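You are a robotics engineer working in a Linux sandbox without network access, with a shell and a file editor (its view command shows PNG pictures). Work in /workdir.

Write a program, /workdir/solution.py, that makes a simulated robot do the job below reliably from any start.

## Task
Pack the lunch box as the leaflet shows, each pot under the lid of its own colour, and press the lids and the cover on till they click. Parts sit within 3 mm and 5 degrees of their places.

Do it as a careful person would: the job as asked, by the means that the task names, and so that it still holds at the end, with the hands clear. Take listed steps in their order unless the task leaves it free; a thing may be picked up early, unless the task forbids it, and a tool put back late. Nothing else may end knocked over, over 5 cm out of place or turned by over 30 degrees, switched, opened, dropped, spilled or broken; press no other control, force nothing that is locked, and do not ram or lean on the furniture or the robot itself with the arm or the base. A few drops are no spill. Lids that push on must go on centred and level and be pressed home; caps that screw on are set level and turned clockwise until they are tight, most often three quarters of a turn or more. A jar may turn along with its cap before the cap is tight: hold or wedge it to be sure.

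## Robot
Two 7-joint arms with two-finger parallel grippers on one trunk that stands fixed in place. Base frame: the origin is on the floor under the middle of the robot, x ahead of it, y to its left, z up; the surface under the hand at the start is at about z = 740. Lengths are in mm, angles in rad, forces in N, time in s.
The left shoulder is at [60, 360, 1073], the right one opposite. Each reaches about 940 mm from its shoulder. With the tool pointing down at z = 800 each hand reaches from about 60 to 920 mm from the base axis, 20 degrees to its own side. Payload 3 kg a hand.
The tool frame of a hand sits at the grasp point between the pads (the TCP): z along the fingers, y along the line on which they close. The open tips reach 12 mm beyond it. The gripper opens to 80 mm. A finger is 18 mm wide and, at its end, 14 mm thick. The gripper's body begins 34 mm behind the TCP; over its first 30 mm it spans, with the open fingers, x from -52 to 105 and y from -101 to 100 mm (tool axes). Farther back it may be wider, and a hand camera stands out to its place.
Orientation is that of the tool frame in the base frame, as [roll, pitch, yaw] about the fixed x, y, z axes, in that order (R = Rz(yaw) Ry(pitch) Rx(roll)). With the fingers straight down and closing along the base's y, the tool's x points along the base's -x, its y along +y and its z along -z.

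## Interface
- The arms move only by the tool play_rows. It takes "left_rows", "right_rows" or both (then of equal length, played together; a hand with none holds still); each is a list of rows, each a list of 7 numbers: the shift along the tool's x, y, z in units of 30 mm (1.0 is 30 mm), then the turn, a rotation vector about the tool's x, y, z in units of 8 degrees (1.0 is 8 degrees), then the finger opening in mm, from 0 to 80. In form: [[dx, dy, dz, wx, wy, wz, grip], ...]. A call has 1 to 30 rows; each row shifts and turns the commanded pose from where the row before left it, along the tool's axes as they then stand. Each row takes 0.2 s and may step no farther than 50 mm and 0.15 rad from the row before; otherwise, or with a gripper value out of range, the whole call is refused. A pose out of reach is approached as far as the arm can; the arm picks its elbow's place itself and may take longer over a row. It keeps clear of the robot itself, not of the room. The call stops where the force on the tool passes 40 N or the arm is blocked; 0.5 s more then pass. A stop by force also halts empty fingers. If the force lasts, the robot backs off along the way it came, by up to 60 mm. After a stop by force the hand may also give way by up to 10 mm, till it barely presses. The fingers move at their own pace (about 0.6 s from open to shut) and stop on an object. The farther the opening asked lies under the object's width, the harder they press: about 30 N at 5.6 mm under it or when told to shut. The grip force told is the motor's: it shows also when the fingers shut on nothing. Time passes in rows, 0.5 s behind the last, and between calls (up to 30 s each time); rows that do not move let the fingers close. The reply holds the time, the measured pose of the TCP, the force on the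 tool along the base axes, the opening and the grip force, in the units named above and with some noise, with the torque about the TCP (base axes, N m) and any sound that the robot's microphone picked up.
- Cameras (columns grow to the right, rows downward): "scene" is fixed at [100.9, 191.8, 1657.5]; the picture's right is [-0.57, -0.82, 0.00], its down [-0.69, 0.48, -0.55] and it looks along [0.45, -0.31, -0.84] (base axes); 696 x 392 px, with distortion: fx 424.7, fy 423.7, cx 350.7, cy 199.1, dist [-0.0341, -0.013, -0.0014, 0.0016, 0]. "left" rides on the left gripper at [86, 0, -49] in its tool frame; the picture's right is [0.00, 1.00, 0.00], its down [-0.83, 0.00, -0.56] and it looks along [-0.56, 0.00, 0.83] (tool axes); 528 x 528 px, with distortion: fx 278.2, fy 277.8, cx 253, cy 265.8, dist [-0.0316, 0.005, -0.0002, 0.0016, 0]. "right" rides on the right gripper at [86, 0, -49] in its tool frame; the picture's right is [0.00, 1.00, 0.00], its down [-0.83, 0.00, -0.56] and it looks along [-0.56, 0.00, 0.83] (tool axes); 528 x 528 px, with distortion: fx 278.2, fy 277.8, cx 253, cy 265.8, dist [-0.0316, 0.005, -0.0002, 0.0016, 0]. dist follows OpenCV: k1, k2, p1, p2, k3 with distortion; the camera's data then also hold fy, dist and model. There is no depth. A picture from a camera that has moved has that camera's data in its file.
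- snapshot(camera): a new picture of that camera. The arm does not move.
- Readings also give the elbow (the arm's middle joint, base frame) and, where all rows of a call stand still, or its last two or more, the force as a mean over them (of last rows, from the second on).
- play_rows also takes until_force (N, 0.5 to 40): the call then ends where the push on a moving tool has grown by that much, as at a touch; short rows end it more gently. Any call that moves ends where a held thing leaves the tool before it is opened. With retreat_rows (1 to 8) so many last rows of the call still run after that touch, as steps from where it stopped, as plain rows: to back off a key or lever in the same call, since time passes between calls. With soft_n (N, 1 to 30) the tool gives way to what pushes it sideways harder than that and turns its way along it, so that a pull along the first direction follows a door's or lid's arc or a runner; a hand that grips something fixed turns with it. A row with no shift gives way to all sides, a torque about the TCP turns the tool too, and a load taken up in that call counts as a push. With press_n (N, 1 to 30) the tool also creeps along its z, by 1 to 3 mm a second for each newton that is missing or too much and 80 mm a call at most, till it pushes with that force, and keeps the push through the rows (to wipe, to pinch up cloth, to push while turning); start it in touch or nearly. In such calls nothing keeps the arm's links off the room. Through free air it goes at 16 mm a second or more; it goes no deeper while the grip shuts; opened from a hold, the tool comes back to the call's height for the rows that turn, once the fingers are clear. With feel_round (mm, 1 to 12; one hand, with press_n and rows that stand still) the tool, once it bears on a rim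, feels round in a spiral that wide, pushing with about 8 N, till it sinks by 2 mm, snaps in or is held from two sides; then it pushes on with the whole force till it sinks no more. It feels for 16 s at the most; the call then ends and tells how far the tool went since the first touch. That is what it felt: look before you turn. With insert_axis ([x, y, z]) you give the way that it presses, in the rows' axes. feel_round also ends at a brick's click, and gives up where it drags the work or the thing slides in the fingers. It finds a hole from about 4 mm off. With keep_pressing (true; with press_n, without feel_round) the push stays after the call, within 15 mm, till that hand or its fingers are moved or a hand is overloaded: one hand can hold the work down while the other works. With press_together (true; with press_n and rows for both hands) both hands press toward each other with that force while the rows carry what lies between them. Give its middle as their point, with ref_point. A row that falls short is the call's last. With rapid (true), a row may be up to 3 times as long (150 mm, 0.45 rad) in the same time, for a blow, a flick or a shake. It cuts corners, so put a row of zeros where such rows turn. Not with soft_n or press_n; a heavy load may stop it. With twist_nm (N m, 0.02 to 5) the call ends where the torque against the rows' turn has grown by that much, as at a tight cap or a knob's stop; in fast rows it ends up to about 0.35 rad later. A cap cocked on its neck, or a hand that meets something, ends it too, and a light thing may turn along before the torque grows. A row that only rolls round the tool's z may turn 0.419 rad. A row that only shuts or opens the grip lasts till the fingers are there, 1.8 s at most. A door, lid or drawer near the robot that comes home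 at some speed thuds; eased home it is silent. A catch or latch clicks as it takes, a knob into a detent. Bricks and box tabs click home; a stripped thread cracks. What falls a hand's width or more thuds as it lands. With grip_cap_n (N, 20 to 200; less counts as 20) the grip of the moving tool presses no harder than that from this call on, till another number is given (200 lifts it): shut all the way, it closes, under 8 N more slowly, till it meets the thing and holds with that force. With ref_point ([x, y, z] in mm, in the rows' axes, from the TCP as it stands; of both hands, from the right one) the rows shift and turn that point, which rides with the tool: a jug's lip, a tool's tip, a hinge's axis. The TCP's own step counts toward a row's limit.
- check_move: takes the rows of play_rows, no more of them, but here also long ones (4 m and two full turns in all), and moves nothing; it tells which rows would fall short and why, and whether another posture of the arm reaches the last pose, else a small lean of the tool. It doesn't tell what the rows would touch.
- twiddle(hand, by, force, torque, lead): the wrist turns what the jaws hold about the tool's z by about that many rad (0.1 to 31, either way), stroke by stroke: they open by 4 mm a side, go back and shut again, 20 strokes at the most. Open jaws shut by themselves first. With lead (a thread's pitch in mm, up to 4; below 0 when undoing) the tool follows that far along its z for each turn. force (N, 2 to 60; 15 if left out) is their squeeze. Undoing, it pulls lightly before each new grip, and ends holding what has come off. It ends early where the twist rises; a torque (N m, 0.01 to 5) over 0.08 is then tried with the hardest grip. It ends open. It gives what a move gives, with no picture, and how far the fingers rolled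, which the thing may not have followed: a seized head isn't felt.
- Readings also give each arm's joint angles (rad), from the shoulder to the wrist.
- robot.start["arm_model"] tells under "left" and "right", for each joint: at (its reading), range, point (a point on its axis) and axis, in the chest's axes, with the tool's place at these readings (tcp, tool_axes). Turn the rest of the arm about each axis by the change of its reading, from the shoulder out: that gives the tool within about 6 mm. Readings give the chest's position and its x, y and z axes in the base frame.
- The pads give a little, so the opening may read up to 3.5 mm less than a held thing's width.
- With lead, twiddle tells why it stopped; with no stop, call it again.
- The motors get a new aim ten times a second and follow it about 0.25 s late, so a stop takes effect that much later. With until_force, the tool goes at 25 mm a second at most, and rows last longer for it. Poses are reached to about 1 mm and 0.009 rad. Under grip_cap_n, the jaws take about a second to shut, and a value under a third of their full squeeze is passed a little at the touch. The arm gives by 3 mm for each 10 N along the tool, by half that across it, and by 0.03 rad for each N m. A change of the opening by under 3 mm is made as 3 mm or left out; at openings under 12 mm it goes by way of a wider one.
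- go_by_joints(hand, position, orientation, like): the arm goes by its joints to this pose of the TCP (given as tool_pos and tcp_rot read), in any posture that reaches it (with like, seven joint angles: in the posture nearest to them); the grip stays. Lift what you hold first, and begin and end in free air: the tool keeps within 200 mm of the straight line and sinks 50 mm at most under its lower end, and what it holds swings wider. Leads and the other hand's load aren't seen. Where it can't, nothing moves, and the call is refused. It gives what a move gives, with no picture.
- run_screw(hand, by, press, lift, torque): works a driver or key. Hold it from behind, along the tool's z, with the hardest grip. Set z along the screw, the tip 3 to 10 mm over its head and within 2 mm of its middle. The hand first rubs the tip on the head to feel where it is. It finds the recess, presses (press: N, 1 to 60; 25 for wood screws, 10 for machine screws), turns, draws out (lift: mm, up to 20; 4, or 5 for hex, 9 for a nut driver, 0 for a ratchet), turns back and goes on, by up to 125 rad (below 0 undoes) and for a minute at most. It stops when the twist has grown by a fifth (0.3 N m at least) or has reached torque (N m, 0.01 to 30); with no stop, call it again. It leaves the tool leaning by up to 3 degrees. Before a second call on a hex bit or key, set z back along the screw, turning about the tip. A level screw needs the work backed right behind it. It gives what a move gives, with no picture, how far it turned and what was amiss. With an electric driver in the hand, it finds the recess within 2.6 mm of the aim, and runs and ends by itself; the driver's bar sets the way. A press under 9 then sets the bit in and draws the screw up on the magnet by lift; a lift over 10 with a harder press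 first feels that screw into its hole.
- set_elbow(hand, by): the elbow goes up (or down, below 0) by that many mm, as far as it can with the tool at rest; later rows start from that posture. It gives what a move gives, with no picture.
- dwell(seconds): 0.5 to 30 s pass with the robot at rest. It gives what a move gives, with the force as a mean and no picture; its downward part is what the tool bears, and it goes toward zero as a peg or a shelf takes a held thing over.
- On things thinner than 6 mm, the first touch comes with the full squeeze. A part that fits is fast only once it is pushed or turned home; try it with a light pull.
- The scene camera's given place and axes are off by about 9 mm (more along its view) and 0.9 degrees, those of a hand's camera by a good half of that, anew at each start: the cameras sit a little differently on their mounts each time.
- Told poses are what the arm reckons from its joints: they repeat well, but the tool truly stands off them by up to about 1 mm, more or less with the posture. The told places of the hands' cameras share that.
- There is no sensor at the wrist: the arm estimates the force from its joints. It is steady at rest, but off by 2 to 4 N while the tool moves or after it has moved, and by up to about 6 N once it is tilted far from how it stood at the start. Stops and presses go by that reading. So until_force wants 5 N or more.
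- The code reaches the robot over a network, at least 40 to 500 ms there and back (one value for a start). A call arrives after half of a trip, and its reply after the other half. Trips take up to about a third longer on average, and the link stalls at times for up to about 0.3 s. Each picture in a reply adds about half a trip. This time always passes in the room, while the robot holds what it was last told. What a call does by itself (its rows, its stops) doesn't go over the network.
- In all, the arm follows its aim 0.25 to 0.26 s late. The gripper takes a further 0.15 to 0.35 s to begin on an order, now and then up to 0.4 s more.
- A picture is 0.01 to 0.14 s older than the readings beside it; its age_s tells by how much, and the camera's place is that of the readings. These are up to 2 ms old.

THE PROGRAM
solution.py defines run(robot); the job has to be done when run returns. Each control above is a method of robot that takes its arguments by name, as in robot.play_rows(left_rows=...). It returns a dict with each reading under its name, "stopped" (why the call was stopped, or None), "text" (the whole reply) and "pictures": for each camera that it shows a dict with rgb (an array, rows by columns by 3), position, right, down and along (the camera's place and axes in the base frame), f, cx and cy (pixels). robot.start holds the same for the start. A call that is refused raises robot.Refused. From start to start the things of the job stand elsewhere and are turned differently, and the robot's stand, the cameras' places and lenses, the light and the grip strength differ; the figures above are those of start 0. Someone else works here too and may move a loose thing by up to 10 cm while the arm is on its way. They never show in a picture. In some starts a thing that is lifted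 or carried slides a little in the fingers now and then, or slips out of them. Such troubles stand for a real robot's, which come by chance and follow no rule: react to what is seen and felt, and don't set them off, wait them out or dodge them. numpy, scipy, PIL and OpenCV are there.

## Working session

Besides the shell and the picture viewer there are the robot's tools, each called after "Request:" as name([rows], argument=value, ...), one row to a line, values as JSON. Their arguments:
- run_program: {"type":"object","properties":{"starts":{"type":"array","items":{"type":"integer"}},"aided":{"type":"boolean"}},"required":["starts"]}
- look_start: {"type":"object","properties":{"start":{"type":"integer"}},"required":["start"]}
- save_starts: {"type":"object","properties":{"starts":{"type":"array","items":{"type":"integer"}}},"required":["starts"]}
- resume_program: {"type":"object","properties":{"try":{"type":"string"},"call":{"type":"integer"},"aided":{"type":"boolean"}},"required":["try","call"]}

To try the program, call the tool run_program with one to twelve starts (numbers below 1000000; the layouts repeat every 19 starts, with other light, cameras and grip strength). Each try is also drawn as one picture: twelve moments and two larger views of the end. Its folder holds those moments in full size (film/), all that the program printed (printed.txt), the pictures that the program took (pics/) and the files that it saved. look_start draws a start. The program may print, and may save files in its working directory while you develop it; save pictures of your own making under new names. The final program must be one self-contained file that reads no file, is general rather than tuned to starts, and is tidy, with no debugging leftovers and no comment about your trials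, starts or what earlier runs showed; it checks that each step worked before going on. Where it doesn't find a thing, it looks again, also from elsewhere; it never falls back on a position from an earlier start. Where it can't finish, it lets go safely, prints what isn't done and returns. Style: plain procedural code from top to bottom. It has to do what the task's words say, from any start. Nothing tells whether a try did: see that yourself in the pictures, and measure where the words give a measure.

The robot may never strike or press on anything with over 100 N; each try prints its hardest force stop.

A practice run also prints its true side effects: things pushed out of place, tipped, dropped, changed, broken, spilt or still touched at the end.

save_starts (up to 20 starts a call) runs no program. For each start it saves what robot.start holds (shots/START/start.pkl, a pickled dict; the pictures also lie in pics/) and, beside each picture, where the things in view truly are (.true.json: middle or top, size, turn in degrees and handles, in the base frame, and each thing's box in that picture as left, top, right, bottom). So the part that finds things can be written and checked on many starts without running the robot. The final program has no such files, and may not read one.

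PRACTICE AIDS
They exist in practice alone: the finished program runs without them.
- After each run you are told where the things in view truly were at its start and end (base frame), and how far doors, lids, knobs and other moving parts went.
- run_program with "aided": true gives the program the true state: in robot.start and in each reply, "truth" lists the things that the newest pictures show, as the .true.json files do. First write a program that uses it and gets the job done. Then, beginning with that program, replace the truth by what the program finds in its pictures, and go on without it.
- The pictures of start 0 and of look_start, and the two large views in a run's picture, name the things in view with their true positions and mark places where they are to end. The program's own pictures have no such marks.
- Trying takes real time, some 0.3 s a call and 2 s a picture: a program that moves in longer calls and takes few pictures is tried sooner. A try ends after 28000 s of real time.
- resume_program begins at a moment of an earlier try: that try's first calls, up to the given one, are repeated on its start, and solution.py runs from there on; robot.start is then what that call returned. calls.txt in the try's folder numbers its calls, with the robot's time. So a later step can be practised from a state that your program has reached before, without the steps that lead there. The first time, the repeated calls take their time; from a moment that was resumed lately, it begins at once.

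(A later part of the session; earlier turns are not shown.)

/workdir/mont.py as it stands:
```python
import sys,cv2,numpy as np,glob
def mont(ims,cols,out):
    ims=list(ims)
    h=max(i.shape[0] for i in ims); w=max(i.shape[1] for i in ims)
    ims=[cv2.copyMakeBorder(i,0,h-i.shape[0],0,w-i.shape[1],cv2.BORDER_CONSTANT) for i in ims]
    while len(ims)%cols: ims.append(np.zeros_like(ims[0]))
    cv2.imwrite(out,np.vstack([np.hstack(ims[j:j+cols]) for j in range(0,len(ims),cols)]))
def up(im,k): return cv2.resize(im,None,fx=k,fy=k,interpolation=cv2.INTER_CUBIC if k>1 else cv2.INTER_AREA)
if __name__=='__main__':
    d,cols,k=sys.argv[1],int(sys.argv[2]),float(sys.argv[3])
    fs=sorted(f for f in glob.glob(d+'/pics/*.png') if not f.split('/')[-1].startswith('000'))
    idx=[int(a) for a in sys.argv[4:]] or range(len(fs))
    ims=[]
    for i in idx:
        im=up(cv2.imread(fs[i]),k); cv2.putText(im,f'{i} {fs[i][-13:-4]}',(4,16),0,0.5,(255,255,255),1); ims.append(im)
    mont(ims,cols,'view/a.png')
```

```bash
cd /workdir && cat src/4_room.py src/5_looking.py src/6_planning.py
```

```text
# ---------------------------------------------------------------- room for the hand

CELL, CORNER, TALL = 6.0, np.array([150.0, -850.0]), 250.0
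GRID = CORNER + CELL * np.moveaxis(np.mgrid[:170, :250], 0, -1)


def map_clutter(views):
    """How high other things may stand: space is free where a picture sees the table or the kit through it."""
    masks = []
    for view in views:
        table = (likeness(view, cv2.GaussianBlur(view.rgb, (3, 3), 0), "table")[0] > 0.5).astype(np.uint8)
        kit = np.zeros_like(table)
        for name, T in W.things.items():
            corners = np.concatenate([shape.points for shape in KIT[name].body + KIT[name].outline])
            paint(kit, project(view, apply(T, corners)), 1)
        _, labels, stats, _ = cv2.connectedComponentsWithStats(table | cv2.dilate(kit, square(9)), connectivity=4)
        clear = ((labels > 0) & (stats[labels, cv2.CC_STAT_AREA] > 5000)).astype(np.uint8)
        masks.append(cv2.erode(cv2.dilate(clear, square(5)), square(9)))
    heights = np.zeros(GRID.shape[:2], np.float32)
    standing = np.ones(heights.shape, bool)
    for z in range(0, 120, 8):
        points = np.column_stack([GRID[standing], np.full(standing.sum(), TABLE + z)])
        seen, free = np.zeros((2, len(points)), bool)
        for view, mask in zip(views, masks):
            pixels = project(view, points)
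            inside = in_picture(view, pixels)
            columns, rows = pixels[inside].round().astype(int).T
            free[inside] |= mask[rows, columns] > 0
            seen |= inside & ~hidden(view, points, ignore=KIT)
        standing[standing] = seen & ~free
        heights[standing] = z + 8
    heights[heights > 110] = TALL
    x = GRID[..., 0]
    front = np.where((heights == TALL) & (x > 740), x, 2000).min(0)  # at the back stand leaflets, leaning away
    front = cv2.erode(front[None], np.ones((1, 21), np.uint8))
    slope = np.where((front > 770) & (x >= front), (x - front + CELL) / np.tan(np.radians(23)), TALL)
    return np.minimum(heights, slope).astype(np.float32)


def height_map(ignore=()):
    """The heights of the clutter and of the kit above the table, with a margin all round."""
    heights = W.clutter.copy()
    for name, T in W.things.items():
        for shape in KIT[name].body if name not in ignore else ():
            layer, points = np.zeros_like(heights), apply(T, shape.points)
            paint(layer, ((points[:, :2] - CORNER) / CELL)[:, ::-1], points[:, 2].max() - TABLE)
            heights = np.maximum(heights, layer)
    return cv2.dilate(heights, square(3))


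def sheet(xs, ys, z):
    """Points that cover a rectangle."""
    spans = [np.linspace(low, high, int((high - low) / 9) + 2) for low, high in (xs, ys)]
    return np.array([(x, y, z) for x in spans[0] for y in spans[1]])


HAND_BODY = np.concatenate([sheet((-19, 19), (-101, 101), -36), sheet((-26, 26), (-101, 101), -70),
                            sheet((-31, 31), (-101, 101), -110), sheet((-46, 46), (-46, 46), -112),
                            sheet((-46, 46), (-46, 46), -170), sheet((-56, -32), (-14, 14), -46),
                            sheet((70, 108), (-14, 14), -50)])


@lru_cache(None)
def finger_points(width):
    """The tips and knuckles of the fingers in the tool frame."""
    finger = np.concatenate([sheet((-9, 9), (0, 14), TIP), sheet((-10, 10), (10, 27), -20)]) + (0, width / 2, 0)
    return np.concatenate([finger, finger * (1, -1, 1)])


def headroom(heights, points):
    """For each point, how far it is above what stands there; a bare table leaves all the room needed."""
    rows, columns = np.clip(((points[:, :2] - CORNER) / CELL).round().astype(int), 0, np.array(heights.shape) - 1).T
    below = heights[rows, columns]
    return np.where(below > 0, points[:, 2] - TABLE - below, 999.0)


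def awkwardness(hand, T, width, maps):
    """How much speaks against working with the tool at this pose; with no width the fingers are sure of room."""
    body = apply(T, HAND_BODY)
    if not in_reach(hand, T) or body[:, 2].min() < TABLE + 2:
        return np.inf
    cost = 0.05 * max(0, stretch(hand, T) - 640) + 0.01 * abs(wrist_turn(hand, T) - np.mean(WRIST_TURN[hand]))
    cost += 0.5 * slant(T) + 80 * sum(gap(T, old) < 15 and np.linalg.norm((T - old)[:3, :3]) < 0.5 for old in W.failed)
    for heights, weight in zip(maps, (1.0, 0.1)):
        cost += weight * 8 * np.clip(4 - headroom(heights, body).min(), 0, 25)
        if width:
            cost += weight * 6 * np.clip(3 - headroom(heights, apply(T, finger_points(width))).min(), 0, 10)
    return cost


def room_maps(name):
    heights = height_map(ignore=(name,))
    return heights, cv2.dilate(heights, square(5))


def taken_up(name, points):
    """How many of some points lie inside the table, the clutter or the kit, but for the named thing."""
    inside = (points[:, 2] < TABLE - 1) | (headroom(W.clutter, points) < 0)
    for other, T in W.things.items():
        if other != name and np.linalg.norm(points - T[:3, 3], axis=1).min() < np.linalg.norm(KIT[other].size):
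            inside |= within(other, T, points)
    return inside.sum()


def crowding(name, T, width=0.0, slack=0.0):
    """How much speaks against shutting the fingers at this pose, for what else is in their way."""
    finger = np.mgrid[-9:10:3, 14:-slack / 2:-2.5, TIP:-25:-4].reshape(3, -1).T
    finger[:, 1] += (width + slack) / 2 + np.maximum(0, finger[:, 1]) * np.maximum(0, -6 - finger[:, 2]) / 30
    return 20 * taken_up(name, apply(T, np.concatenate([finger, finger * (1, -1, 1)]))) ** 0.5


def clearance(hand, T, heights):
    """How far the hand and what it holds are above everything, with the tool at this pose."""
    points = [HAND_BODY, finger_points(W.grip[hand])]
    if W.held and W.held.hand == hand:
        length, width, _ = KIT[W.held.name].size
        underside = sheet((-length / 2, length / 2), (-width / 2, width / 2), 0)
        points += [apply(W.held.pose, underside), apply(W.held.pose, KIT[W.held.name].corners)]
    return headroom(heights, apply(T, np.concatenate(points))).min()


def in_the_clear(hand, T):
    """The pose, brought within reach and raised above what stands near it."""
    lift = 12 - clearance(hand, drawn_in(hand, T), height_map())
    return drawn_in(hand, shifted(T, dz=np.clip(lift, 0, HIGH - T[2, 3])))


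def travel(hand, target):
    """Up, across and down, no higher than it takes to clear everything; the last stretch may be felt along."""
    heights, start = height_map(), W.aim[hand]
    level = max(start[2, 3], target[2, 3])
    for T in between(hand, start, target, 12):
        level = max(level, min(HIGH, T[2, 3] + 22 - clearance(hand, T, np.maximum(heights, 35))))
    doubt = np.clip(8 - clearance(hand, target, heights), 0, level - target[2, 3])
    legs = [drawn_in(hand, at_height(T, level)) for T in (start, target)]
    legs.append(drawn_in(hand, shifted(target, dz=doubt)) if doubt else target)
    if not all(np.allclose(T, W.aim[hand], rtol=0, atol=1e-3) or move(hand, T) for T in legs):
        return False
    return not doubt or move(hand, target, step=5, until_force=9)
# ---------------------------------------------------------------- looking round

SURVEY = {"left": ((540, 200, 25), (740, 400, 15), (760, 200, 15), (760, -30, 15)),          # x, y and lean
          "right": ((520, -700, 25), (540, -450, 25), (760, -450, 15), (760, -170, 15), (540, -130, 25))}
CLOSE = ((-90, 0), (-90, 28), (0, 0), (90, 0), (90, 28), (180, 0))                           # turn and lean
WIDE = ((-70, 12), (20, 12), (110, 12))


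def survey(shift=(0, 0)):
    """Pictures of the whole table from above."""
    views = []
    for hand, spots in SURVEY.items():
        take_turn(hand)
        move(hand, drawn_in(hand, at_height(W.aim[hand], HIGH)))
        for x, y, lean in spots:
            move(hand, drawn_in(hand, hand_pose(x + shift[0], y + shift[1], HIGH, 0, lean)))
            views.append(snapshot(hand))
    return views


def circle(hand, T, height, stations):
    """Pictures of a place from several sides."""
    take_turn(hand)
    W.grip[hand], views = W.grip[hand] if W.held else 80.0, []
    for turn, lean in stations:
        yaw = bearing(hand, T) + (turn if hand == "right" else -turn)
        pose = frame(*T[:2, 3], TABLE + height, yaw) @ hand_pose(1.6 * lean, 0, -lean / 3, 0, lean)
        travel(hand, in_the_clear(hand, pose))
        views.append(snapshot(hand))
    return views


def get_bearings():
    """Find the box, calibrate both hand cameras on it, then find the parts and map what else is there."""
    for shift in ((0, 0), (-50, 60), (30, -70), (-80, -40)):
        W.things = {}
        views = survey(shift)
        W.balance = {hand: white_balance([view for view in views if view.hand == hand]) for hand in HANDS}
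        box = find_box(views)
        if box is None:
            continue
        W.things["box"] = box
        W.clutter = map_clutter(views)
        close = {hand: circle(hand, box, 120, CLOSE) for hand in HANDS}
        if all(calibrate(hand, [view for view in views if view.hand == hand], close[hand], box) for hand in HANDS):
            break
    else:
        raise Trouble("the box was not found")
    W.things["box"] = box_way_round(close["right"] + close["left"], W.things["box"])
    for name in sorted(STEPS, key=lambda name: KIT[name].colour == "white"):   # glints on the others look white too
        T = detect(views, name)
        if T is not None:
            W.things[name] = T
    dividers = [T for name, T in W.things.items() if KIT[name].rest]
    if len(dividers) == 2:
        W.things["rack"] = frame(*np.mean(dividers, axis=0)[:2, 3], TABLE, heading(dividers[0]))
    W.clutter = map_clutter(views + close["right"] + close["left"])


def note(name, T):
    """Note a new pose of a thing; what is packed goes with the box."""
    if name == "box":
        T = min((T, T @ frame(yaw=180)), key=lambda pose: abs(wrap(heading(pose) - heading(W.things["box"]))))
        for other in W.packed:
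            W.things[other] = T @ inverse(W.things["box"]) @ W.things[other]
    W.things[name] = T


def spot(view, name):
    """Correct a thing's pose from one picture; tells whether it is there."""
    T = fit([view], name, W.things[name])
    share, expected = support([view], name, T, 3.0)
    if share < 0.5 or expected < 30:
        return False
    note(name, T)
    return True


def examine(name, T):
    """The pose of a thing from close by and from all sides, or None if it is not there after all."""
    hand = min(HANDS, key=lambda hand: np.linalg.norm(T[:3, 3] - SHOULDER[hand]) + 150 * (hand == "left"))
    views = circle(hand, frame(*middle(name, T)), middle(name, T)[2] - TABLE + 100, CLOSE)
    T = locate(views, name, [T])
    return None if T is None else right_way_up(views, name, T)


def search(name):
    """Find a thing that is not where it was: from above its old place, else all over the table."""
    old = W.things[name] if name == "box" else W.things.pop(name, None)
    for shift in (None, (0, 0), (-60, 70))[old is None:]:
        views = circle(W.hand, old, 220, WIDE) if shift is None else survey(shift)
        T = detect(views, name) if name == "box" else locate(views, name)
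        if T is not None and name != "box":
            T = examine(name, T)
        if T is not None:
            note(name, T)
            return
    raise Trouble(f"the {name} was not found")
# ---------------------------------------------------------------- choosing how to take hold

NEAR = 400.0                                                         # nothing is put closer to the table's edge


def plan(kind, cost, hand, start, grasp, width=0.0, slack=0.0, goal=None, second=None):
    """kind: pack, ferry or drag; start and goal: poses of the thing; grasp: the tool's pose in the thing's frame;
    width and slack: what the fingers shut on and open by; second: the other hand's grasp, if it takes over."""
    return SimpleNamespace(kind=kind, cost=cost, hand=hand, start=start, grasp=grasp, width=width, slack=slack,
                           goal=goal, second=second)


def cheapest(ways):
    return min(ways, key=lambda way: way.cost, default=plan("pack", np.inf, None, None, None))


def grasp_pose(name, side=0.0, lean=0.0):
    """The usual grasp of a thing; leaning fingers hold with their lower corners."""
    grip = KIT[name].hold
    return hand_pose(grip.x, 0, grip.tips + abs(lean) / 20, side, lean) @ frame(x=np.clip(lean / 3, -6, 6), z=-TIP)


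def stances(name, T, boxed):
    """The poses in which a thing is the same; in the box, round ones are held across their cell's diagonal."""
    period = KIT[name].period
    if period or not boxed:
        return [T @ frame(yaw=turn) for turn in np.arange(0, 360, period or 15)]
    return [frame(*T[:3, 3], heading(W.things["box"]) + turn) for turn in (45, 135, 225, 315)]


def seat_of(name):
    return W.things["box"] @ KIT[name].seat


def in_box(T):
    x, y, _ = apply(inverse(W.things["box"]), T[:3, 3])
    return abs(x) < KIT["box"].size[0] / 2 and abs(y) < KIT["box"].size[1] / 2


def in_order(name, T):
    """Whether a thing stands upright on the table, in its rack or at its own seat."""
    if in_box(T):
        return tilt(T) < 5 and gap(T, seat_of(name)) < 7 and name != "cover"
    return tilt(T) < 5 and T[2, 3] < TABLE + KIT[name].rest + 2


def best_pose(hand, poses, grasp, width, maps):
    """Of some poses of a thing, the one that the hand works at most easily, with its cost."""
    costs = [awkwardness(hand, T @ grasp, width, maps) for T in poses]
    return min(costs), poses[int(np.argmin(costs))]


def best_way(name, source, places=None, leans=(0,)):
    """The hand and grasp that take a thing most easily to its seat, or to one of some places on the table."""
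    maps, grip, boxed, ways = room_maps(name), KIT[name].hold, in_box(source), []
    sources, goals = stances(name, source, boxed), places or stances(name, seat_of(name), True)
    for hand, side, lean in product(HANDS, (0, 180) if KIT[name].period == 360 else (0,), leans):
        grasp = grasp_pose(name, side, lean)
        taking, start = best_pose(hand, sources, grasp, 0 if boxed else grip.width + 12, maps)
        taking += 0 if boxed else crowding(name, start @ grasp, grip.width, 10)
        putting, goal = best_pose(hand, goals, grasp, grip.width + 8 if places else 0, maps)
        ways.append(plan("ferry" if places else "pack", taking + putting + (hand == "left"), hand, start, grasp,
                         grip.width, grip.slack if boxed else 12, goal))
    return cheapest(ways)


def free_places(name):
    """Poses on bare table between the arms; a spoon lies so that either wrist can take it from either end."""
    yaws = (-30, 0, 30, 150, 180, 210) if KIT[name].period == 360 else range(0, 360, 30)
    room = CELL * cv2.distanceTransform((height_map(ignore=(name,)) == 0).astype(np.uint8), cv2.DIST_L2, 5)
    spots = GRID[::4, ::4][(room > np.hypot(*KIT[name].size[:2]) / 2 + 20)[::4, ::4]]
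    distances = np.linalg.norm(spots - (520, -80), axis=1) + 999 * (spots[:, 0] < NEAR)
    nearest = [k for k in np.argsort(distances)[:6] if distances[k] < 400]
    return [frame(x, y, TABLE, yaw) for x, y in spots[nearest] for yaw in yaws]


# ---------------------------------------------------------------- picking up what has fallen

RIGHTS_ITSELF = {"pot": 30.0, "lid": 50.0}                           # let go at less of a tilt, it falls upright
REACH_OVER = 78.0                                                    # between two hands side by side on one thing


def pinches(name):
    """Grasps from all sides of a thing, each with the width between the pads."""
    grip, height, end = KIT[name].hold, KIT[name].size[2], extent(name)[0] / 2 - 11
    if not KIT[name].period:
        levels, past = ((28, 39.5), 6) if name.endswith("pot") else ((6.5,), 4.5)
        for z, side, lean in product(levels, range(0, 360, 15), range(-180, 180, 10)):
            yield hand_pose(0, 0, z, side, lean) @ frame(z=past - TIP), grip.width
        for side, roll in product(range(0, 360, 15), (90, -90)):     # by its two faces
            yield frame(z=height / 2, yaw=side, roll=roll) @ hand_pose(0, 0, 11, 0) @ frame(z=-TIP), height
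        return
    stations = (grip.x, -end) if name == "spoon" else (grip.x, -end, end)
    for x, roll, side in product(stations, (0,) if name == "cover" else (0, 90, 180, 270), (0, 180)):
        across, deep = (height, grip.width) if roll % 180 else (grip.width, height)
        tips = deep / 2 - min(7, deep + 0.3)
        yield frame(x, 0, height / 2, roll=roll) @ hand_pose(0, 0, tips, side) @ frame(z=-TIP), across


def resting(name, grasp, place=np.eye(4)):
    """The pose in which a thing held so is set down on a place: as upright as a leaning hand can make it."""
    T = hand_pose(0, 0, 0, 0, np.degrees(np.arcsin(np.clip(grasp[2, 0], -0.52, 0.56)))) @ inverse(grasp)
    return on_table(name, place @ shifted(T, *-middle(name, T)))


def second_grasp(name, first):
    """The grasp from above with which the other hand can take a thing over, or None if it has no room."""
    x, camera_end = first[0, 3], first[0, 0]
    if slant(first) > 150 and not KIT[name].period:
        return grasp_pose(name, heading(first) + 90)
    if slant(first) > 150 and (name != "spoon" or x < -30):
        return grasp_pose(name, 180 * (camera_end > 0))
    if KIT[name].period == 180 and slant(first) > 80 and x * camera_end > 40:
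        return shifted(grasp_pose(name, 180 * (x < 0)), dx=x - np.sign(x) * REACH_OVER - KIT[name].hold.x)
    return None


def best_rescue(name, source):
    """The easiest way to pick up a thing that lies anyhow and to get it upright again."""
    maps, divider, ways = room_maps(name), bool(KIT[name].rest), []
    if not KIT[name].period:
        source = source @ frame(yaw=np.degrees(np.arctan2(source[2, 1], source[2, 0])))
    for grasp, width in pinches(name):
        if slant(source @ grasp) > 46 or apply(inverse(grasp), KIT[name].corners)[:, 2].min() < PALM + 2:
            continue
        cost, second = 3 * crowding(name, source @ grasp, width, 8) + 0.3 * abs(grasp[0, 3]), None
        left_over = tilt(resting(name, grasp))
        if left_over < RIGHTS_ITSELF.get(kind_of(name), 5):
            kind, cost = "pack" if divider else "ferry", cost + left_over
        elif (second := second_grasp(name, grasp)) is not None:
            kind, cost = "pack" if divider else "ferry", cost + 60
        else:
            kind, cost = "ferry", cost + 150
        ways += [plan(kind, cost + awkwardness(hand, source @ grasp, 0, maps), hand, source, grasp, width, 8,
                      second=second) for hand in HANDS]
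    return cheapest(ways)


# ---------------------------------------------------------------- choosing what to do next

def best_lift(name, source):
    """Straight into the box if one hand can do that with ease, else first to a place where it can."""
    if not in_order(name, source):
        return best_rescue(name, source)
    way = best_way(name, source)
    if way.cost > 25 and not KIT[name].rest and (places := free_places(name)):
        ferry = best_way(name, source, places, (0, 12, -12, 24, -24, 34, -31))
        ferry.cost += 15 + best_way(name, ferry.goal).cost
        way = cheapest([way, ferry])
    return way


def best_drag(name, source):
    """The easiest way to draw a thing along, with the shut fingers on its top, to where it is easier to lift."""
    maps, points, ends, ways = room_maps(name), apply(source, filling(name)), [], []
    lengthwise, wedged = np.degrees(np.arctan2(source[1, 0], source[0, 0])), taken_up(name, points)
    for course, length in product(range(0, 360, 30), (40, 80)):
        pull = frame(yaw=lengthwise + course)[:3, 0]
        if (source[0, 3] + length * pull[0] > min(NEAR, source[0, 3])
                and all(taken_up(name, points + along * pull) <= wedged for along in range(5, length + 1, 5))):
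            cost = best_lift(name, shifted(source, *length * pull)).cost
            ends.append((min(cost, 300 + length * pull[0]) + length / 20, length, pull))
    if not ends:
        return cheapest(ways)
    later, length, pull = min(ends, key=lambda end: end[0])
    x, y, _ = middle(name, source) + 8 * pull
    for hand, roll, yaw in product(HANDS, (0, -18, 18, -28, 28), range(0, 360, 15)):
        tool = hand_pose(x, y, highest(name, source), yaw) @ frame(roll=roll) @ frame(y=-14 * np.sign(roll), z=-TIP)
        cost = awkwardness(hand, tool, 0, maps)
        if cost < 200:
            cost += crowding(name, tool) + awkwardness(hand, shifted(tool, *length * pull), 0, maps)
        ways.append(plan("drag", 20 + later + cost, hand, source, inverse(source) @ tool,
                         goal=shifted(source, *length * pull)))
    return cheapest(ways)


def choose_way(name):
    """A thing is lifted, unless it is hemmed in or too far off and lies flat enough to be drawn along."""
    source = W.things[name]
    way = best_lift(name, source)
    flat = abs(source[2, :3]).max() > 0.99 and highest(name, source) - lowest(name, source) < extent(name)[0] / 3
    if way.cost > 100 and flat and not (KIT[name].rest and abs(source[2, 2]) > 0.5):
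        way = cheapest([way, best_drag(name, source)])
    return way
```

```bash
cd /workdir && cat src/7_handling.py
```

```text
# ---------------------------------------------------------------- taking and putting

def depth(name, tool):
    """How far the finger tips reach down past a thing's top."""
    return highest(name, W.things[name]) - apply(tool, (0, 0, TIP))[2]


def way_out(tool):
    """The steepest direction along the pads, scaled to a rise of one."""
    up = UP - tool[:3, 1] * tool[2, 1]
    return up / up[2]


def over(name, tool, margin):
    """A tool's pose at a thing, drawn back till the finger tips are by a margin above it."""
    return shifted(tool, *way_out(tool) * (depth(name, tool) + margin))


def approach(name, way):
    """Hover over a thing and look at it; tells whether it is where it was thought to be.

    A fallen thing has just been seen from all sides, and may well be hidden from here.
    """
    take_turn(way.hand)
    W.things[name], W.grip[way.hand] = way.start, way.width + way.slack
    arrived = travel(way.hand, over(name, way.start @ way.grasp, 28))
    if not arrived:
        W.failed.append(way.start @ way.grasp)
        rise(way.hand, 50)
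    if spot(snapshot(way.hand), name) or arrived and not in_order(name, way.start):
        return arrived
    search(name)
    return False


def shut_on(hand, width):
    """Shut the fingers; tells whether something of that width is between them."""
    set_grip(hand, 0)
    return abs(opening(hand) + 0.7 - width) < 2.5


def note_hold(name, hand, T, grasp, width):
    """Note that a hand has shut on a thing at a pose, and so has drawn it to the middle between its fingers."""
    pose = inverse(measured(hand)) @ T
    W.held = SimpleNamespace(name=name, hand=hand, pose=shifted(pose, dy=-(pose @ grasp)[1, 3]), width=width)


def take(name, way):
    """Take hold of a thing; tells whether the fingers have it."""
    hand = way.hand
    if not approach(name, way):
        return False
    goal = W.things[name] @ way.grasp
    if line_up(hand, over(name, goal, 4), 0.4 if way.width < 10 else 1.0):
        lower(hand, goal[2, 3], along=way_out(goal))
    if measured(hand)[2, 3] < goal[2, 3] + 2.5 and shut_on(hand, way.width):
        W.homes.setdefault(name, W.things[name])
        note_hold(name, hand, W.things.pop(name), way.grasp, way.width)
        return True
    W.failed.append(goal)
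    set_grip(hand, way.width + way.slack)
    move(hand, over(name, goal, 28), step=6)
    if not in_order(name, way.start):
        search(name)
    return False


def drag(name, way):
    """Bear lightly on a thing and draw it along."""
    hand = way.hand
    if not approach(name, way):
        return
    touch = W.things[name] @ way.grasp
    if move(hand, shifted(touch, dz=8), step=8, until_force=8) and not lower(hand, touch[2, 3] - 16, step=1.0):
        move(hand, shifted(W.aim[hand], dz=-1.5))
        before = measured(hand)
        move(hand, shifted(W.aim[hand], *(way.goal - way.start)[:2, 3]), step=4, until_force=14)
        W.things[name] = shifted(W.things[name], *(measured(hand) - before)[:2, 3])
    else:
        W.failed.append(touch)
    rise(hand, 40)


def let_go():
    """Open the fingers a little and draw them up past the thing."""
    held = W.held
    note_release()
    set_grip(held.hand, held.width + KIT[held.name].hold.slack)
    rise(held.hand, depth(held.name, W.aim[held.hand]) + 14, step=4)


def check_hold(view):
    """Correct the pose of the held thing from a picture; it counts as sunk or tipped only if that shows clearly.

    A divider is seen edge on, which does not tell its height.
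    """
    name, T, pads = W.held.name, view.tool @ W.held.pose, view.tool @ frame(z=6)
    loose, proof = (SLIDING + ("pitch",), 0.04) if KIT[name].rest else (FLOATING, 0.2)
    fits = [(fit([view], name, T, (8, 4, 2, 2), SLIDING, pads), proof)]
    fits += [(fit([view], name, T, reaches, loose, pads), 0) for reaches in ((24, 12, 6, 3, 2), (10, 5, 3, 2), (4, 2))]
    T, _ = max(fits, key=lambda entry: support([view], name, entry[0], 1.0)[0] + entry[1])
    W.held.pose = inverse(view.tool) @ T


def set_aside():
    """Put the held thing on a free place, else where it came from; an upright divider goes back into its rack."""
    name, hand, grasp = W.held.name, W.held.hand, inverse(W.held.pose)
    poses = stances(name, W.homes[name], False)
    racked = KIT[name].rest and slant(grasp) < 20
    if not racked:
        poses = [resting(name, grasp, place) for place in free_places(name) or poses]
    pose = best_pose(hand, poses, grasp, W.held.width + 8, room_maps(name))[1]
    travel(hand, shifted(pose, dz=20) @ grasp)
    if racked:
        check_hold(snapshot(hand))
    goal = pose @ inverse(W.held.pose)
    line_up(hand, shifted(goal, dz=12), 0.4 if racked else 3)
    spare = apply(goal, finger_points(W.held.width))[:, 2].min() - TABLE
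    lower(hand, goal[2, 3] - min(2, spare - 2), step=1.5)
    let_go()
    W.things[name] = frame(*pose[:3, 3], heading(pose)) if tilt(pose) < 5 else pose


def meeting(giver, first, second):
    """A thing's pose in mid-air at which two hands with these grasps come at it from their own sides.

    All of it is pitched, as no wrist can turn a camera to the far side.
    """
    down = first[:3, 2] + second[:3, 2] + 0.1 * (first[:3, 0] + second[:3, 0])
    left = (first[:3, 2] - second[:3, 2]) * (1 if giver == "right" else -1)
    T = np.eye(4)
    T[:3, :3] = Rotation.align_vectors([(0, 1, 0), -UP], [100 * left, down])[0].as_matrix()
    T[:3, 3] = -apply(T, (first[:3, 3] + second[:3, 3]) / 2)
    return frame(500, 0, TABLE + 100 + 0.45 * slant(first), pitch=28) @ T


def hand_over(second):
    """Pass the held thing to the other hand, if that gets hold of it; the empty hand goes out of the way."""
    name, giver, taker, heights = W.held.name, W.held.hand, OTHER[W.held.hand], height_map()
    grasps, width = {giver: inverse(W.held.pose), taker: second}, KIT[name].hold.width
    T = meeting(giver, grasps[giver], second)
    T = shifted(T, dz=np.clip(20 - min(clearance(hand, T @ grasps[hand], heights) for hand in HANDS), 0, 120))
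    aside = {hand: shifted(plumb(T @ grasps[hand]), dy=170 if hand == "left" else -170) for hand in HANDS}
    W.grip[taker] = min(width + 24, 80)
    try:
        if all(travel(hand, aside[hand]) for hand in (giver, taker)) and move(giver, T @ grasps[giver]):
            T = measured(giver) @ W.held.pose
            if (move(taker, *(T @ second @ frame(z=z) for z in (-100, -30)))
                    and move(taker, T @ second, step=3, until_force=9) and shut_on(taker, width)):
                note_hold(name, taker, T, second, width)
    finally:
        for hand in HANDS:
            if not W.held or W.held.hand != hand:
                set_grip(hand, opening(hand) + 16)
                move(hand, W.aim[hand] @ frame(z=-100), aside[hand], step=20)
    move(W.held.hand, aside[W.held.hand])
    take_turn(W.held.hand)


# ---------------------------------------------------------------- into the box

NUDGES = ((0, 0, 0), (0, 0, 0), (1, 0, 0), (-1, 0, 0), (0, 1, 0), (0, -1, 0))    # x, y and yaw, in units of room
ENDWISE = ((2, 0, 0), (-2, 0, 0), (0, 0, 0.7), (0, 0, -0.7), (3, 0, 0), (-3, 0, 0), (4, 0, 0), (-4, 0, 0))
ASLANT = tuple(product((1.2, -1.2), (1.2, -1.2), (0,)))


def sight_seat(name):
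    """Hover over the box and look at it and at the held thing; gives the pose that this is to take, or None."""
    hand, pot = W.held.hand, name.replace("lid", "pot")
    for _ in range(3):
        take_turn(hand)
        grasp = inverse(W.held.pose)
        cost, seat = best_pose(hand, stances(name, seat_of(name), True), grasp, 0, room_maps(name))
        turn = inverse(seat_of(name)) @ seat
        offset = (W.things["box"] - seat)[:2, 3] if pot == name else -50 * (seat @ grasp)[:2, 0]
        hover = at_height(shifted(seat, *offset), TABLE + 72) @ grasp
        if not (np.isfinite(cost) and travel(hand, in_the_clear(hand, hover))):
            break
        view = snapshot(hand)
        check_hold(view)
        box_shows = name == "cover" or spot(view, "box")
        if pot != name and (spot(view, pot) or box_shows):
            return frame(*W.things[pot][:3, 3], heading(seat_of(name) @ turn))
        if box_shows:
            return seat_of(name) @ turn
        search("box")
    return None


def insert(name):
    """Set the held thing into its seat; tells whether it went all the way down."""
    hand, way = W.held.hand, KIT[name].way_in
    for nudge in NUDGES + (ENDWISE if KIT[name].rest else ASLANT):
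        seat = sight_seat(name)
        if seat is None:
            break
        x, y, yaw = way.room * np.array(nudge)
        high, entry, stop = (at_height(seat @ frame(x, y, 0, yaw), TABLE + z) @ inverse(W.held.pose)
                             for z in (64, way.entry, way.stop))
        if (move(hand, high, step=5, until_force=12)
                and line_up(hand, shifted(entry, dz=2.5), 0.38 * way.room, W.held.pose)):
            lower(hand, stop[2, 3] - 1, step=1.0)
        reached = (measured(hand) @ W.held.pose)[2, 3] - TABLE
        if reached < way.stop + way.short:
            return True
        move(hand, high, step=6)
        early = reached - (way.entry if reached > way.entry - 1.5 else RIM)
        if 1.5 < early < 8:                                          # it hangs lower in the fingers than was thought
            W.held.pose = W.held.pose @ frame(z=-early)
    return False


def centre(name):
    """Lift the held thing a little within the box and set it down again right on its place."""
    hand, now = W.held.hand, measured(W.held.hand) @ W.held.pose
    seat = min(stances(name, seat_of(name), True), key=lambda T: abs(wrap(heading(T) - heading(now))))
    goal = at_height(seat, now[2, 3]) @ inverse(W.held.pose)
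    rise(hand, 3)
    line_up(hand, shifted(goal, dz=3), 0.5, W.held.pose, above=4)
    lower(hand, goal[2, 3] - 0.5, step=1.0)


def press(hand, forces):
    """Push straight down, harder each time; tells whether the click was heard."""
    for force in forces:
        lower(hand, measured(hand)[2, 3] - 28, force, step=1.0)
        if W.snapped:
            return True
    return False


def fasten(name):
    """Press the held lid or cover home and let it go; if it has not clicked, press on its middle."""
    hand, height = W.held.hand, KIT[name].size[2]
    if press(hand, (26,)):
        W.packed.append(name)
        if name != "cover":                                          # a hard push drags the pot aside
            centre(name)
    let_go()
    if name not in W.packed:
        x, y, z = W.things[name][:3, 3]
        move(hand, hand_pose(x, y, z + height + TIP + 10, heading(W.aim[hand])))
        set_grip(hand, 0)
        if press(hand, (26, 36)) or abs(measured(hand)[2, 3] - TIP - height - seat_of(name)[2, 3]) < 1:
            W.packed.append(name)
        rise(hand, 15)


# ---------------------------------------------------------------- checking what is packed

LEEWAY = {"pot": 3.5, "lid": 1.4, "spoon": 1.6}                      # the rest are held in place by the box


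def note_seated(name):
    T = W.things[name]
    W.things[name] = frame(*T[:2, 3], seat_of(name)[2, 3], heading(T))
    if name.endswith("lid"):
        W.things[name.replace("lid", "pot")] = at_height(W.things[name], TABLE + FLOOR)


def look_at_box():
    """A picture of the whole box from above, with its pose brought up to date as long as it is open."""
    for _ in range(3):
        W.grip[W.hand] = 80.0
        travel(W.hand, in_the_clear(W.hand, hand_pose(*W.things["box"][:2, 3], TABLE + 105, heading(W.aim[W.hand]))))
        view = snapshot(W.hand)
        if "cover" in W.packed or spot(view, "box"):
            break
        search("box")
    return view


def shows(view, name):
    """Correct a packed thing's pose from a picture; tells whether it is there, and a spoon the right way up."""
    T = fit([view], name, W.things[name], (8, 4, 2, 2))
    share, expected = support([view], name, T, 2.5)
    if share < 0.3 or expected < 20 or name == "spoon" and tilt(right_way_up([view], name, T)) > 90:
        return False
    W.things[name] = T
    return True


def astray(name):
    """How far a thing is from its seat, as a share of its leeway."""
    error = inverse(seat_of(name)) @ W.things[name]
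    turn = wrap(heading(error), KIT[name].period) if KIT[name].period else 0.0
    return max(np.linalg.norm(error[:2, 3]), abs(turn) * 0.6) / LEEWAY.get(kind_of(name), np.inf)


def tidy(names):
    """Look at packed things and centre those that are off their places; tells whether all of them show."""
    for _ in range(2 + len(names)):
        view = look_at_box()
        showing = [name for name in names if shows(view, name)]
        name = max(showing, key=astray, default=None)
        if name is None or astray(name) < 1:
            break
        if take(name, best_way(name, W.things[name])):
            centre(name)
            let_go()
            note_seated(name)
    return showing == names


def verified(name):
    """Look at a thing just packed.  A lid that has clicked is on its pot; anything else has to show there."""
    note_seated(name)
    if tidy([name]) or name.endswith("lid"):
        return True
    W.packed.remove(name)
    if name == "cover":
        raise Trouble("the cover has clicked, but does not show on the box")
    search(name)
    if in_box(W.things[name]) and in_order(name, W.things[name]) and astray(name) < 1:
        W.packed.append(name)
    return name in W.packed


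# ---------------------------------------------------------------- the job

def deliver(name):
    """One go at bringing a thing to its seat, or to a place from which that is easier."""
    if name not in W.things:
        search(name)
    way = choose_way(name)
    if not np.isfinite(way.cost):
        raise Trouble(f"the {name} is out of reach")
    if way.kind == "drag":
        drag(name, way)
        return
    if name == "cover" and way.kind == "pack":
        take_turn(way.hand)
        tidy([colour + " lid" for colour in COLOURS])
        pack("spoon")                                                # it lies loose, and may have been knocked
    if not take(name, way):
        return
    rise(way.hand, 24, step=4)
    if way.second is not None:
        hand_over(way.second)
    W.snapped = False
    if way.kind == "ferry" or slant(inverse(W.held.pose)) > 20 or not insert(name):
        set_aside()
        if tilt(W.things[name]) > 5:
            search(name)
    elif name.endswith(("lid", "cover")):
        fasten(name)
    else:
        let_go()
        W.packed.append(name)


def pack(name):
    """Bring one thing to its seat, with a fresh look and a fresh plan after each mishap."""
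    W.failed = []
    for _ in range(14):
        try:
            if name not in W.packed:
                deliver(name)
            if name in W.packed and verified(name):
                return
        except Slipped:
            rise(W.hand, 40)
            if name not in W.packed:
                search(name)
    raise Trouble(f"the {name} did not go into its place")


def run(robot):
    W.robot, W.reply, W.hand, W.held, W.snapped = robot, robot.start, "right", None, False
    W.packed, W.failed, W.homes = [], [], {}
    W.reading_offset = {hand: np.zeros(3) for hand in HANDS}
    W.aim = {hand: measured(hand) for hand in HANDS}
    W.grip = {hand: 80.0 for hand in HANDS}
    W.mount = {hand: np.eye(4) for hand in HANDS}
    try:
        get_bearings()
        for name in STEPS:
            pack(name)
    except (Trouble, robot.Refused) as trouble:
        print(f"Stopped: {trouble}.  Not packed:", ", ".join(name for name in STEPS if name not in W.packed))
        if W.held:
            with suppress(Slipped):
                set_aside()
    for hand in HANDS:
        park(hand)
```

```bash
cd /workdir && cat dev_tail.py; cat off.py sh.py rep.sh sum.sh
```

```text
# ================================================================ development logging
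import pickle, sys, time, copy, traceback
np.set_printoptions(precision=2, suppress=True, linewidth=200)
DEV = open('dev.txt', 'w')
def dev(*a): print(*a, file=DEV, flush=True)
LOG = []; TRUTH = {}; STATES = {}; PENDING = []; CONFIG = dict(drops=lambda rng: [], last='cover', go_on=True)
TN = {'box': 'lunch box', 'cover': 'lunch box cover', 'spoon': 'picnic spoon'}
def state():
    return copy.deepcopy({k: v for k, v in vars(W).items() if k not in ('robot', 'reply', 'clutter')})
def tpose(name):
    t = TRUTH.get(TN.get(name, name))
    if t is None: return None
    return frame(*t['centre'][:2], t['centre'][2], t['yaw'] + (90 if name in ('ice pack', 'spoon') else 0))
def ttilt(name): return TRUTH.get(TN.get(name, name), {}).get('tilt', 0)
def terr(name, T):
    t = tpose(name)
    return 'err None' if t is None else 'err %s tilt %.0f/%.0f' % ((apply(T, (0, 0, KIT[name].size[2] / 2)) - t[:3, 3]).round(1), tilt(T), ttilt(name))
def xyt(T): return np.r_[T[:3, 3], heading(T)]
def callers():
    return '>'.join(reversed([f.name for f in traceback.extract_stack()[-9:-2][::-1] if f.name not in ('play', 'run', '_run', 'snapshot', '<module>', '<genexpr>', 'wrapped', '<dictcomp>', '_run_module_as_main', '_run_code', 'main')][:3]))
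class Spy:
    def __init__(s, robot):
        s.r = robot; s.n = 0; s.start = robot.start; s.Refused = robot.Refused
        s.rng = np.random.default_rng(int(robot.start['pictures']['scene']['rgb'].sum()))
    def play_rows(s, **k):
        if s.n > 1400 and not getattr(s, 'over', 0): s.over = 1; CONFIG['go_on'] = False; raise Trouble('too long')
        h = 'left' if 'left_rows' in k else 'right'; rows = k[h + '_rows']; drop = False
        if W.held and W.held.name in PENDING and callers().startswith('sight_seat>travel') and sum(np.hypot(*r[:2]) for r in rows) > 1.5:
            PENDING.remove(W.held.name); i = int(s.rng.integers(0, 3) if CONFIG.get('early') else s.rng.integers(max(0, len(rows) - 9), max(1, len(rows) - 2))); drop = True
            k[h + '_rows'] = rows[:i] + [r[:6] + [min(80.0, W.held.width + 25)] for r in (rows[i:] + [[0.0] * 7] * 3)[:3]]
            dev('DROP', W.held.name, i, len(rows))
        r = s.r.play_rows(**k); s.n += 1
        if drop: r = dict(r, stopped='the held thing left the tool')
        extra = [l[:110] for l in r['text'].split('\n') if not l.startswith(('left', 'right', 't:', 'chest', 'truth'))]
        dev(f"  [{s.n}] {callers()} {h[0]} n={len(k[h+'_rows'])} pos {np.array(r[h+'_tool_pos'])} F {np.array(r[h+'_force'])} w {r[h+'_gripper_width']} {r[h+'_gripper_force']}", *extra)
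        if 'left the tool' in str(r['stopped']) and not drop: dev('SLIP', W.held and W.held.name)
        STATES[s.n] = state()
        return r
    def snapshot(s, **k):
        r = s.r.snapshot(**k); s.n += 1; h = k['camera']
        for t in r.get('truth') or []: TRUTH[t['name']] = t
        LOG.append(dict(hand=h, n=s.n, tag=callers(), picture=r['pictures'][h], tool=measured(h), width=opening(h), truth=r.get('truth'), state=state()))
        dev(f"  [{s.n}] PIC {len(LOG)-1} {callers()}")
        return r
_spot, _approach, _check, _run, _search, _pack, _hand_over = spot, approach, check_hold, run, search, pack, hand_over
def spot(view, name):
    old = W.things[name]; ok = _spot(view, name); T = W.things[name]
    dev('SPOT', name, ok, '%.2f/%d' % support([view], name, T), 'change', xyt(inverse(old) @ T).round(1), terr(name, T))
    return ok
def check_hold(view):
    old = W.held.pose; _check(view); T = view.tool @ W.held.pose
    dev('HOLD', W.held.name, xyt(inverse(old) @ W.held.pose).round(1), '%.2f/%d' % support([view], W.held.name, T), terr(W.held.name, T))
def approach(name, way):
    dev('TAKE', name, way.hand, way.kind, 'cost %.0f slant %.0f/%.0f w %.0f' % (way.cost, slant(way.grasp), slant(way.start @ way.grasp), way.width), xyt(way.start).round(), 'PASS' if way.second is not None else '')
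    return _approach(name, way)
def search(name):
    t0 = time.process_time(); n = len(LOG)
    try: _search(name)
    except Trouble: dev('NOT FOUND', name, n, TRUTH.get(TN.get(name, name), {}).get('centre'), ttilt(name)); raise
    T = W.things[name]
    dev('FOUND', name, 'pics %d-%d' % (n, len(LOG) - 1), xyt(T).round(), terr(name, T), 'in box' if in_box(T) else '', '%.0fs' % (time.process_time() - t0))
def hand_over(second):
    giver = W.held.hand; _hand_over(second); dev('HANDED', W.held.hand != giver)
def pack(name):
    if STEPS.index(name) > STEPS.index(CONFIG['last']): return
    try:
        if name in FLIPS and name not in W.packed: flip(name, FLIPS.pop(name))
        _pack(name)
    except Trouble as t:
        dev('TROUBLE', t)
        if not CONFIG['go_on'] or W.held: raise
FLIPS = {}
_shows, _press, _insert = shows, press, insert
def shows(view, name):
    ok = _shows(view, name); T = W.things[name]
    dev('PLACED', name, ok, (inverse(seat_of(name)) @ T)[:2, 3], '%.2f/%d' % support([view], name, T, 2.5)); return ok
def press(hand, forces):
    ok = _press(hand, forces); dev('PRESSED', ok, round(measured(hand)[2, 3] - TIP - TABLE, 1)); return ok
def insert(name):
    n = W.robot.n; ok = _insert(name); dev('INSERTED', name, ok, W.robot.n - n, 'calls'); return ok
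def flip(name, roll):
    W.failed = []
    try:
        for _ in range(4):
            way = choose_way(name)
            if way.kind != 'pack': deliver(name); continue
            if roll == 90:
                way = cheapest([plan('ferry', awkwardness(h, way.start @ g, 59, room_maps(name)), h, way.start, g, w, 12) for g, w in pinches(name) for h in HANDS if slant(g) < 5 and g[0, 3] * g[0, 0] > 40])
            if take(name, way): break
        else: return
        rise(way.hand, 24, step=4); first = inverse(W.held.pose)
        if not KIT[name].period: second = frame(z=KIT[name].size[2], roll=180) @ grasp_pose(name, -heading(first) + 90)
        elif roll == 180: second = [g for g, w in pinches(name) if slant(g) > 170 and g[0, 0] * first[0, 0] > 0 and abs(g[0, 3] + (39 if name == 'spoon' else 0)) < 4][0]
        else:
            second = [g for g, w in pinches(name) if 80 < slant(g) < 100 and g[0, 0] * first[0, 0] < 0 and abs(g[0, 3]) < 4][0]
            second = shifted(second, dx=first[0, 3] - np.sign(first[0, 3]) * REACH_OVER)
        old = KIT[name].hold.width
        if roll == 90: KIT[name].hold.width = KIT[name].size[2]
        try: hand_over(second)
        finally: KIT[name].hold.width = old
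        set_aside(); dev('FLIPPED', name, round(tilt(W.things[name])))
    except Slipped: rise(W.hand, 40)
    search(name)
def final_truth():
    box = tpose('box')
    if box is None or 'box' not in W.things: return
    box = at_height(box, TABLE); out = []
    if abs(wrap(heading(box) - heading(W.things['box']))) < 1.5: box[:3, :3] = W.things['box'][:3, :3]
    for n in STEPS[:STEPS.index(CONFIG['last']) + 1]:
        t = tpose(n)
        if t is None: out.append(n + ' ?'); continue
        e = inverse(box @ KIT[n].seat) @ t; e[2, 3] -= KIT[n].size[2] / 2
        out.append('%s %.1f/%.0f%s%s' % (n[0] + n.split()[-1][0], np.hypot(*e[:2, 3]), e[2, 3], '/%.0f' % wrap(heading(e), KIT[n].period) if KIT[n].period else '', '/T%.0f' % ttilt(n) if ttilt(n) > 1 else ''))
    dev('FINAL', ' '.join(out))
def run(robot):
    try:
        spy = Spy(robot); PENDING.extend(CONFIG['drops'](spy.rng)); FLIPS.update(CONFIG.get('flips', lambda rng: {})(spy.rng))
        _run(spy)
        if TRUTH and 'box' in W.things:
            move('right', drawn_in('right', hand_pose(*W.things['box'][:2, 3], HIGH, 0, 20))); snapshot('right'); final_truth(); park('right')
    except Exception:
        dev(traceback.format_exc()); raise
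    finally:
        pickle.dump(LOG, open('log.pkl', 'wb')); pickle.dump((STATES, getattr(W, 'clutter', None)), open('states.pkl', 'wb'))
import sys,pickle,glob,time
src=''.join(open(f).read() for f in sorted(glob.glob('src/[0-9]_*.py')))
exec(compile(src,'main','exec'))
from mont import mont,up
np.set_printoptions(precision=2,suppress=True,linewidth=220)
TN={'box':'lunch box','cover':'lunch box cover','spoon':'picnic spoon'}
def load(d):
    L=pickle.load(open(d+'/log.pkl','rb')); V=[]; TR={}
    for e in L:
        v=make_view(e['hand'],e['picture'],e['width']); v.read=e['tool']; v.tag=e['tag']; v.e=e; V.append(v)
        for t in e['truth'] or []: TR.setdefault(t['name'],t)
    W.things={}; W.packed=[]; W.held=None; W.mount={h:np.eye(4) for h in HANDS}; W.balance={h:white_balance([v for v in V if v.hand==h and v.tag=='survey']) for h in HANDS}
    return V,TR
def terr(name,T,TR):
    t=TR[TN.get(name,name)]; yaw=t['yaw']+(90 if name in('ice pack','spoon') else 0)
    return np.r_[T[:2,3]-t['centre'][:2],wrap(heading(T)-yaw,KIT[name].period) if KIT[name].period else 0]
def show(v,items,k=1,reach=3,crop=False):
    im=up(v.rgb[:,:,::-1].copy(),k) if k!=1 else v.rgb[:,:,::-1].copy(); al=[]
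    for name,T in items:
        p=project(v,apply(T,visible_outline(v,name,T,2)[0])); al.append(p); e=find_edges(v,name,T,reach)
        for q in (p+.5)*k: im[int(q[1]),int(q[0])]=(255,0,255)
        if k>1:
            for q in (e.pixels+.5)*k: cv2.circle(im,(int(q[0]),int(q[1])),1,(0,255,255),-1)
    if crop:
        al=np.concatenate(al); a=np.clip(al.min(0)-15,0,527)*k; b=np.clip(al.max(0)+15,0,527)*k; im=im[int(a[1]):int(b[1]),int(a[0]):int(b[0])]
    return im
def entries(d):
    L=pickle.load(open(d+'/log.pkl','rb'))
    for e in L: e['view']=make_view(e['hand'],e['picture'],e['width'])
    return L
def use(e):
    import copy
    vars(W).update(copy.deepcopy(e['state'])); return e['view']
def xyt(T): return np.r_[T[:3, 3], heading(T)]
from off import *
d=sys.argv[1]; L=entries(d); k=float(sys.argv[2]); ims=[]
for a in sys.argv[4:]:
    i,*names=a.split(':'); i=int(i); v=use(L[i]); items=[]
    S=L[min(i+1,len(L)-1)]['state']
    for n in names:
        n=n.replace('_',' ')
        T=v.tool@W.held.pose if W.held and W.held.name==n else W.things[n]
        items.append((n,fit([v],n,T)))
    im=show(v,items,k,crop=bool(names)) if names else up(v.rgb[:,:,::-1].copy(),k)
    im=im.copy(); cv2.putText(im,str(i),(4,16),0,0.5,(255,255,255),1); ims.append(im)
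mont(ims,int(sys.argv[3]),'view/a.png')
#!/bin/sh
# compact report of a run
grep -vE '^  \[' $1/dev.txt | tr -s ' ' | sed 's/ err None//; s/change //; s/\[ /[/g; s/ \]/]/g; s/\. / /g; s/\.\]/]/g' | cut -c1-130
#!/bin/sh
for d in runs/$1_*; do echo "== $d"; ./rep.sh $d | grep -E 'SLIP|DROP|FOUND|TROUBLE|HANDED|drag|ferry|False|Traceback' | cut -c1-100; grep FINAL $d/dev.txt; grep INSERTED $d/dev.txt | awk '$(NF-1)>14' ; done
```

```bash
cd /workdir && ./rep.sh runs/026_start117 | tail -40; grep -n 'PIC' runs/026_start117/dev.txt | tail -45
```

```text
TAKE spoon right pack cost 18 slant 0/0 w 12 [521 -475 740 -25] 
SPOT spoon True 1.00/137 [-1.3 -0.6 0 -0.2] err [0.4 -0.7 0] tilt 0/0
HOLD spoon [0.3 0.2 0 -0.1] 1.00/72 err [0.5 -0.5 0.1] tilt 0/0
SPOT box True 0.95/202 [-0.2 -0.2 0 -0] err [0.3 -0.8 0] tilt 0/0
INSERTED spoon True 11 calls
SPOT box True 0.96/183 [0.1 -0.1 0 0] err [0.2 -0.7 0] tilt 0/0
PLACED spoon True [-0.47 -1.74] 0.86/99
TAKE spoon right pack cost 0 slant 0/0 w 12 [494 -122 773 -106] 
SPOT spoon True 0.99/139 [0.2 0.2 0 -0.2] err [1 0.3 -0] tilt 0/0
SPOT box True 0.96/182 [0 0.1 0 -0] err [0.1 -0.8 0] tilt 0/0
PLACED spoon True [-0.28 -0.28] 0.90/101
SPOT box True 0.95/184 [-0.2 -0.1 0 0] err [0.3 -0.8 0] tilt 0/0
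PLACED red lid True [1.29 -0.15] 0.84/96
PLACED yellow lid True [0.5 -0.85] 0.99/97
PLACED green lid True [1.05 0.95] 0.86/58
PLACED blue lid True [0.33 -1.14] 0.95/66
TAKE green lid right pack cost 1 slant 0/0 w 56 [623 -129 777 29] 
SPOT green lid True 0.57/87 [0 -0.1 0 -0] err [0.7 0.1 -0] tilt 0/0
SPOT box True 0.95/243 [-0.2 -0.4 0 0] err [0.6 -0.4 0] tilt 0/0
PLACED red lid True [0.8 0.44] 0.92/71
PLACED yellow lid True [0.44 -0.27] 0.99/94
PLACED green lid True [-1.05 -0.02] 0.49/57
PLACED blue lid True [0.21 -0.73] 1.00/71
SPOT box True 0.95/243 [0.1 0.1 0 -0] err [0.5 -0.5 0] tilt 0/0
PLACED spoon True [0.17 -0.05] 0.98/167
TAKE cover right pack cost 1 slant 0/0 w 14 [742 -358 740 89] 
SPOT cover True 1.00/102 [-0 1.1 0 -0.3] err [0.3 -0.8 0.5] tilt 0/0
DROP cover 0 15
FOUND cover pics 107-115 [731 -348 740 83] err [0.6 0.1 0.5] tilt 0/0 3s
SPOT box True 0.88/239 [0.4 0.1 0 0] err [0.2 -0.5 0] tilt 0/0
PLACED red lid True [1.22 -0.09] 0.94/109
PLACED yellow lid True [0.51 -0.7] 0.99/73
PLACED green lid True [-0.09 0.32] 0.88/162
PLACED blue lid True [0.21 -0.97] 0.94/81
SPOT box True 0.89/240 [-0 0.1 0 -0] err [0.2 -0.5 0] tilt 0/0
PLACED spoon False [0.17 -0.05] 0.32/78
NOT FOUND spoon 118 [495.0, -123.0, 779.0] 0
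TROUBLE the spoon was not found
TROUBLE the spoon was not found
FINAL wd 0.5/0/-0 od 0.5/0/-0 rp 1.7/0 yp 0.2/0 gp 0.8/0 bp 0.4/0 rl 1.7/0 yl 0.2/0 gl 0.8/0 bl 0.4/0 ip 0.1/0/-0 ss 0.4/0/-0 cc 2
679:  [562] PIC 101 verified>tidy>look_at_box
683:  [564] PIC 102 deliver>tidy>look_at_box
692:  [567] PIC 103 take>approach>approach
708:  [582] PIC 104 deliver>tidy>look_at_box
715:  [584] PIC 105 verified>tidy>look_at_box
721:  [587] PIC 106 take>approach>approach
735:  [599] PIC 107 search>search>circle
737:  [601] PIC 108 search>search>circle
739:  [603] PIC 109 search>search>circle
742:  [606] PIC 110 search>examine>circle
745:  [609] PIC 111 search>examine>circle
748:  [612] PIC 112 search>examine>circle
750:  [614] PIC 113 search>examine>circle
753:  [617] PIC 114 search>examine>circle
756:  [620] PIC 115 search>examine>circle
760:  [623] PIC 116 deliver>tidy>look_at_box
767:  [625] PIC 117 verified>tidy>look_at_box
773:  [629] PIC 118 search>search>circle
775:  [631] PIC 119 search>search>circle
777:  [633] PIC 120 search>search>circle
780:  [636] PIC 121 search>examine>circle
783:  [639] PIC 122 search>examine>circle
786:  [642] PIC 123 search>examine>circle
788:  [644] PIC 124 search>examine>circle
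791:  [647] PIC 125 search>examine>circle
794:  [650] PIC 126 search>examine>circle
799:  [655] PIC 127 search>search>survey
801:  [657] PIC 128 search>search>survey
803:  [659] PIC 129 search>search>survey
805:  [661] PIC 130 search>search>survey
809:  [665] PIC 131 search>search>survey
811:  [667] PIC 132 search>search>survey
813:  [669] PIC 133 search>search>survey
815:  [671] PIC 134 search>search>survey
817:  [673] PIC 135 search>search>survey
821:  [677] PIC 136 search>search>survey
823:  [679] PIC 137 search>search>survey
825:  [681] PIC 138 search>search>survey
827:  [683] PIC 139 search>search>survey
831:  [687] PIC 140 search>search>survey
833:  [689] PIC 141 search>search>survey
835:  [691] PIC 142 search>search>survey
837:  [693] PIC 143 search>search>survey
839:  [695] PIC 144 search>search>survey
845:  [698] PIC 145 
```

```bash
cd /workdir && python3 sh.py runs/026_start117 1 3 105 117 121 122 123 125
```

```text
(no output)
```

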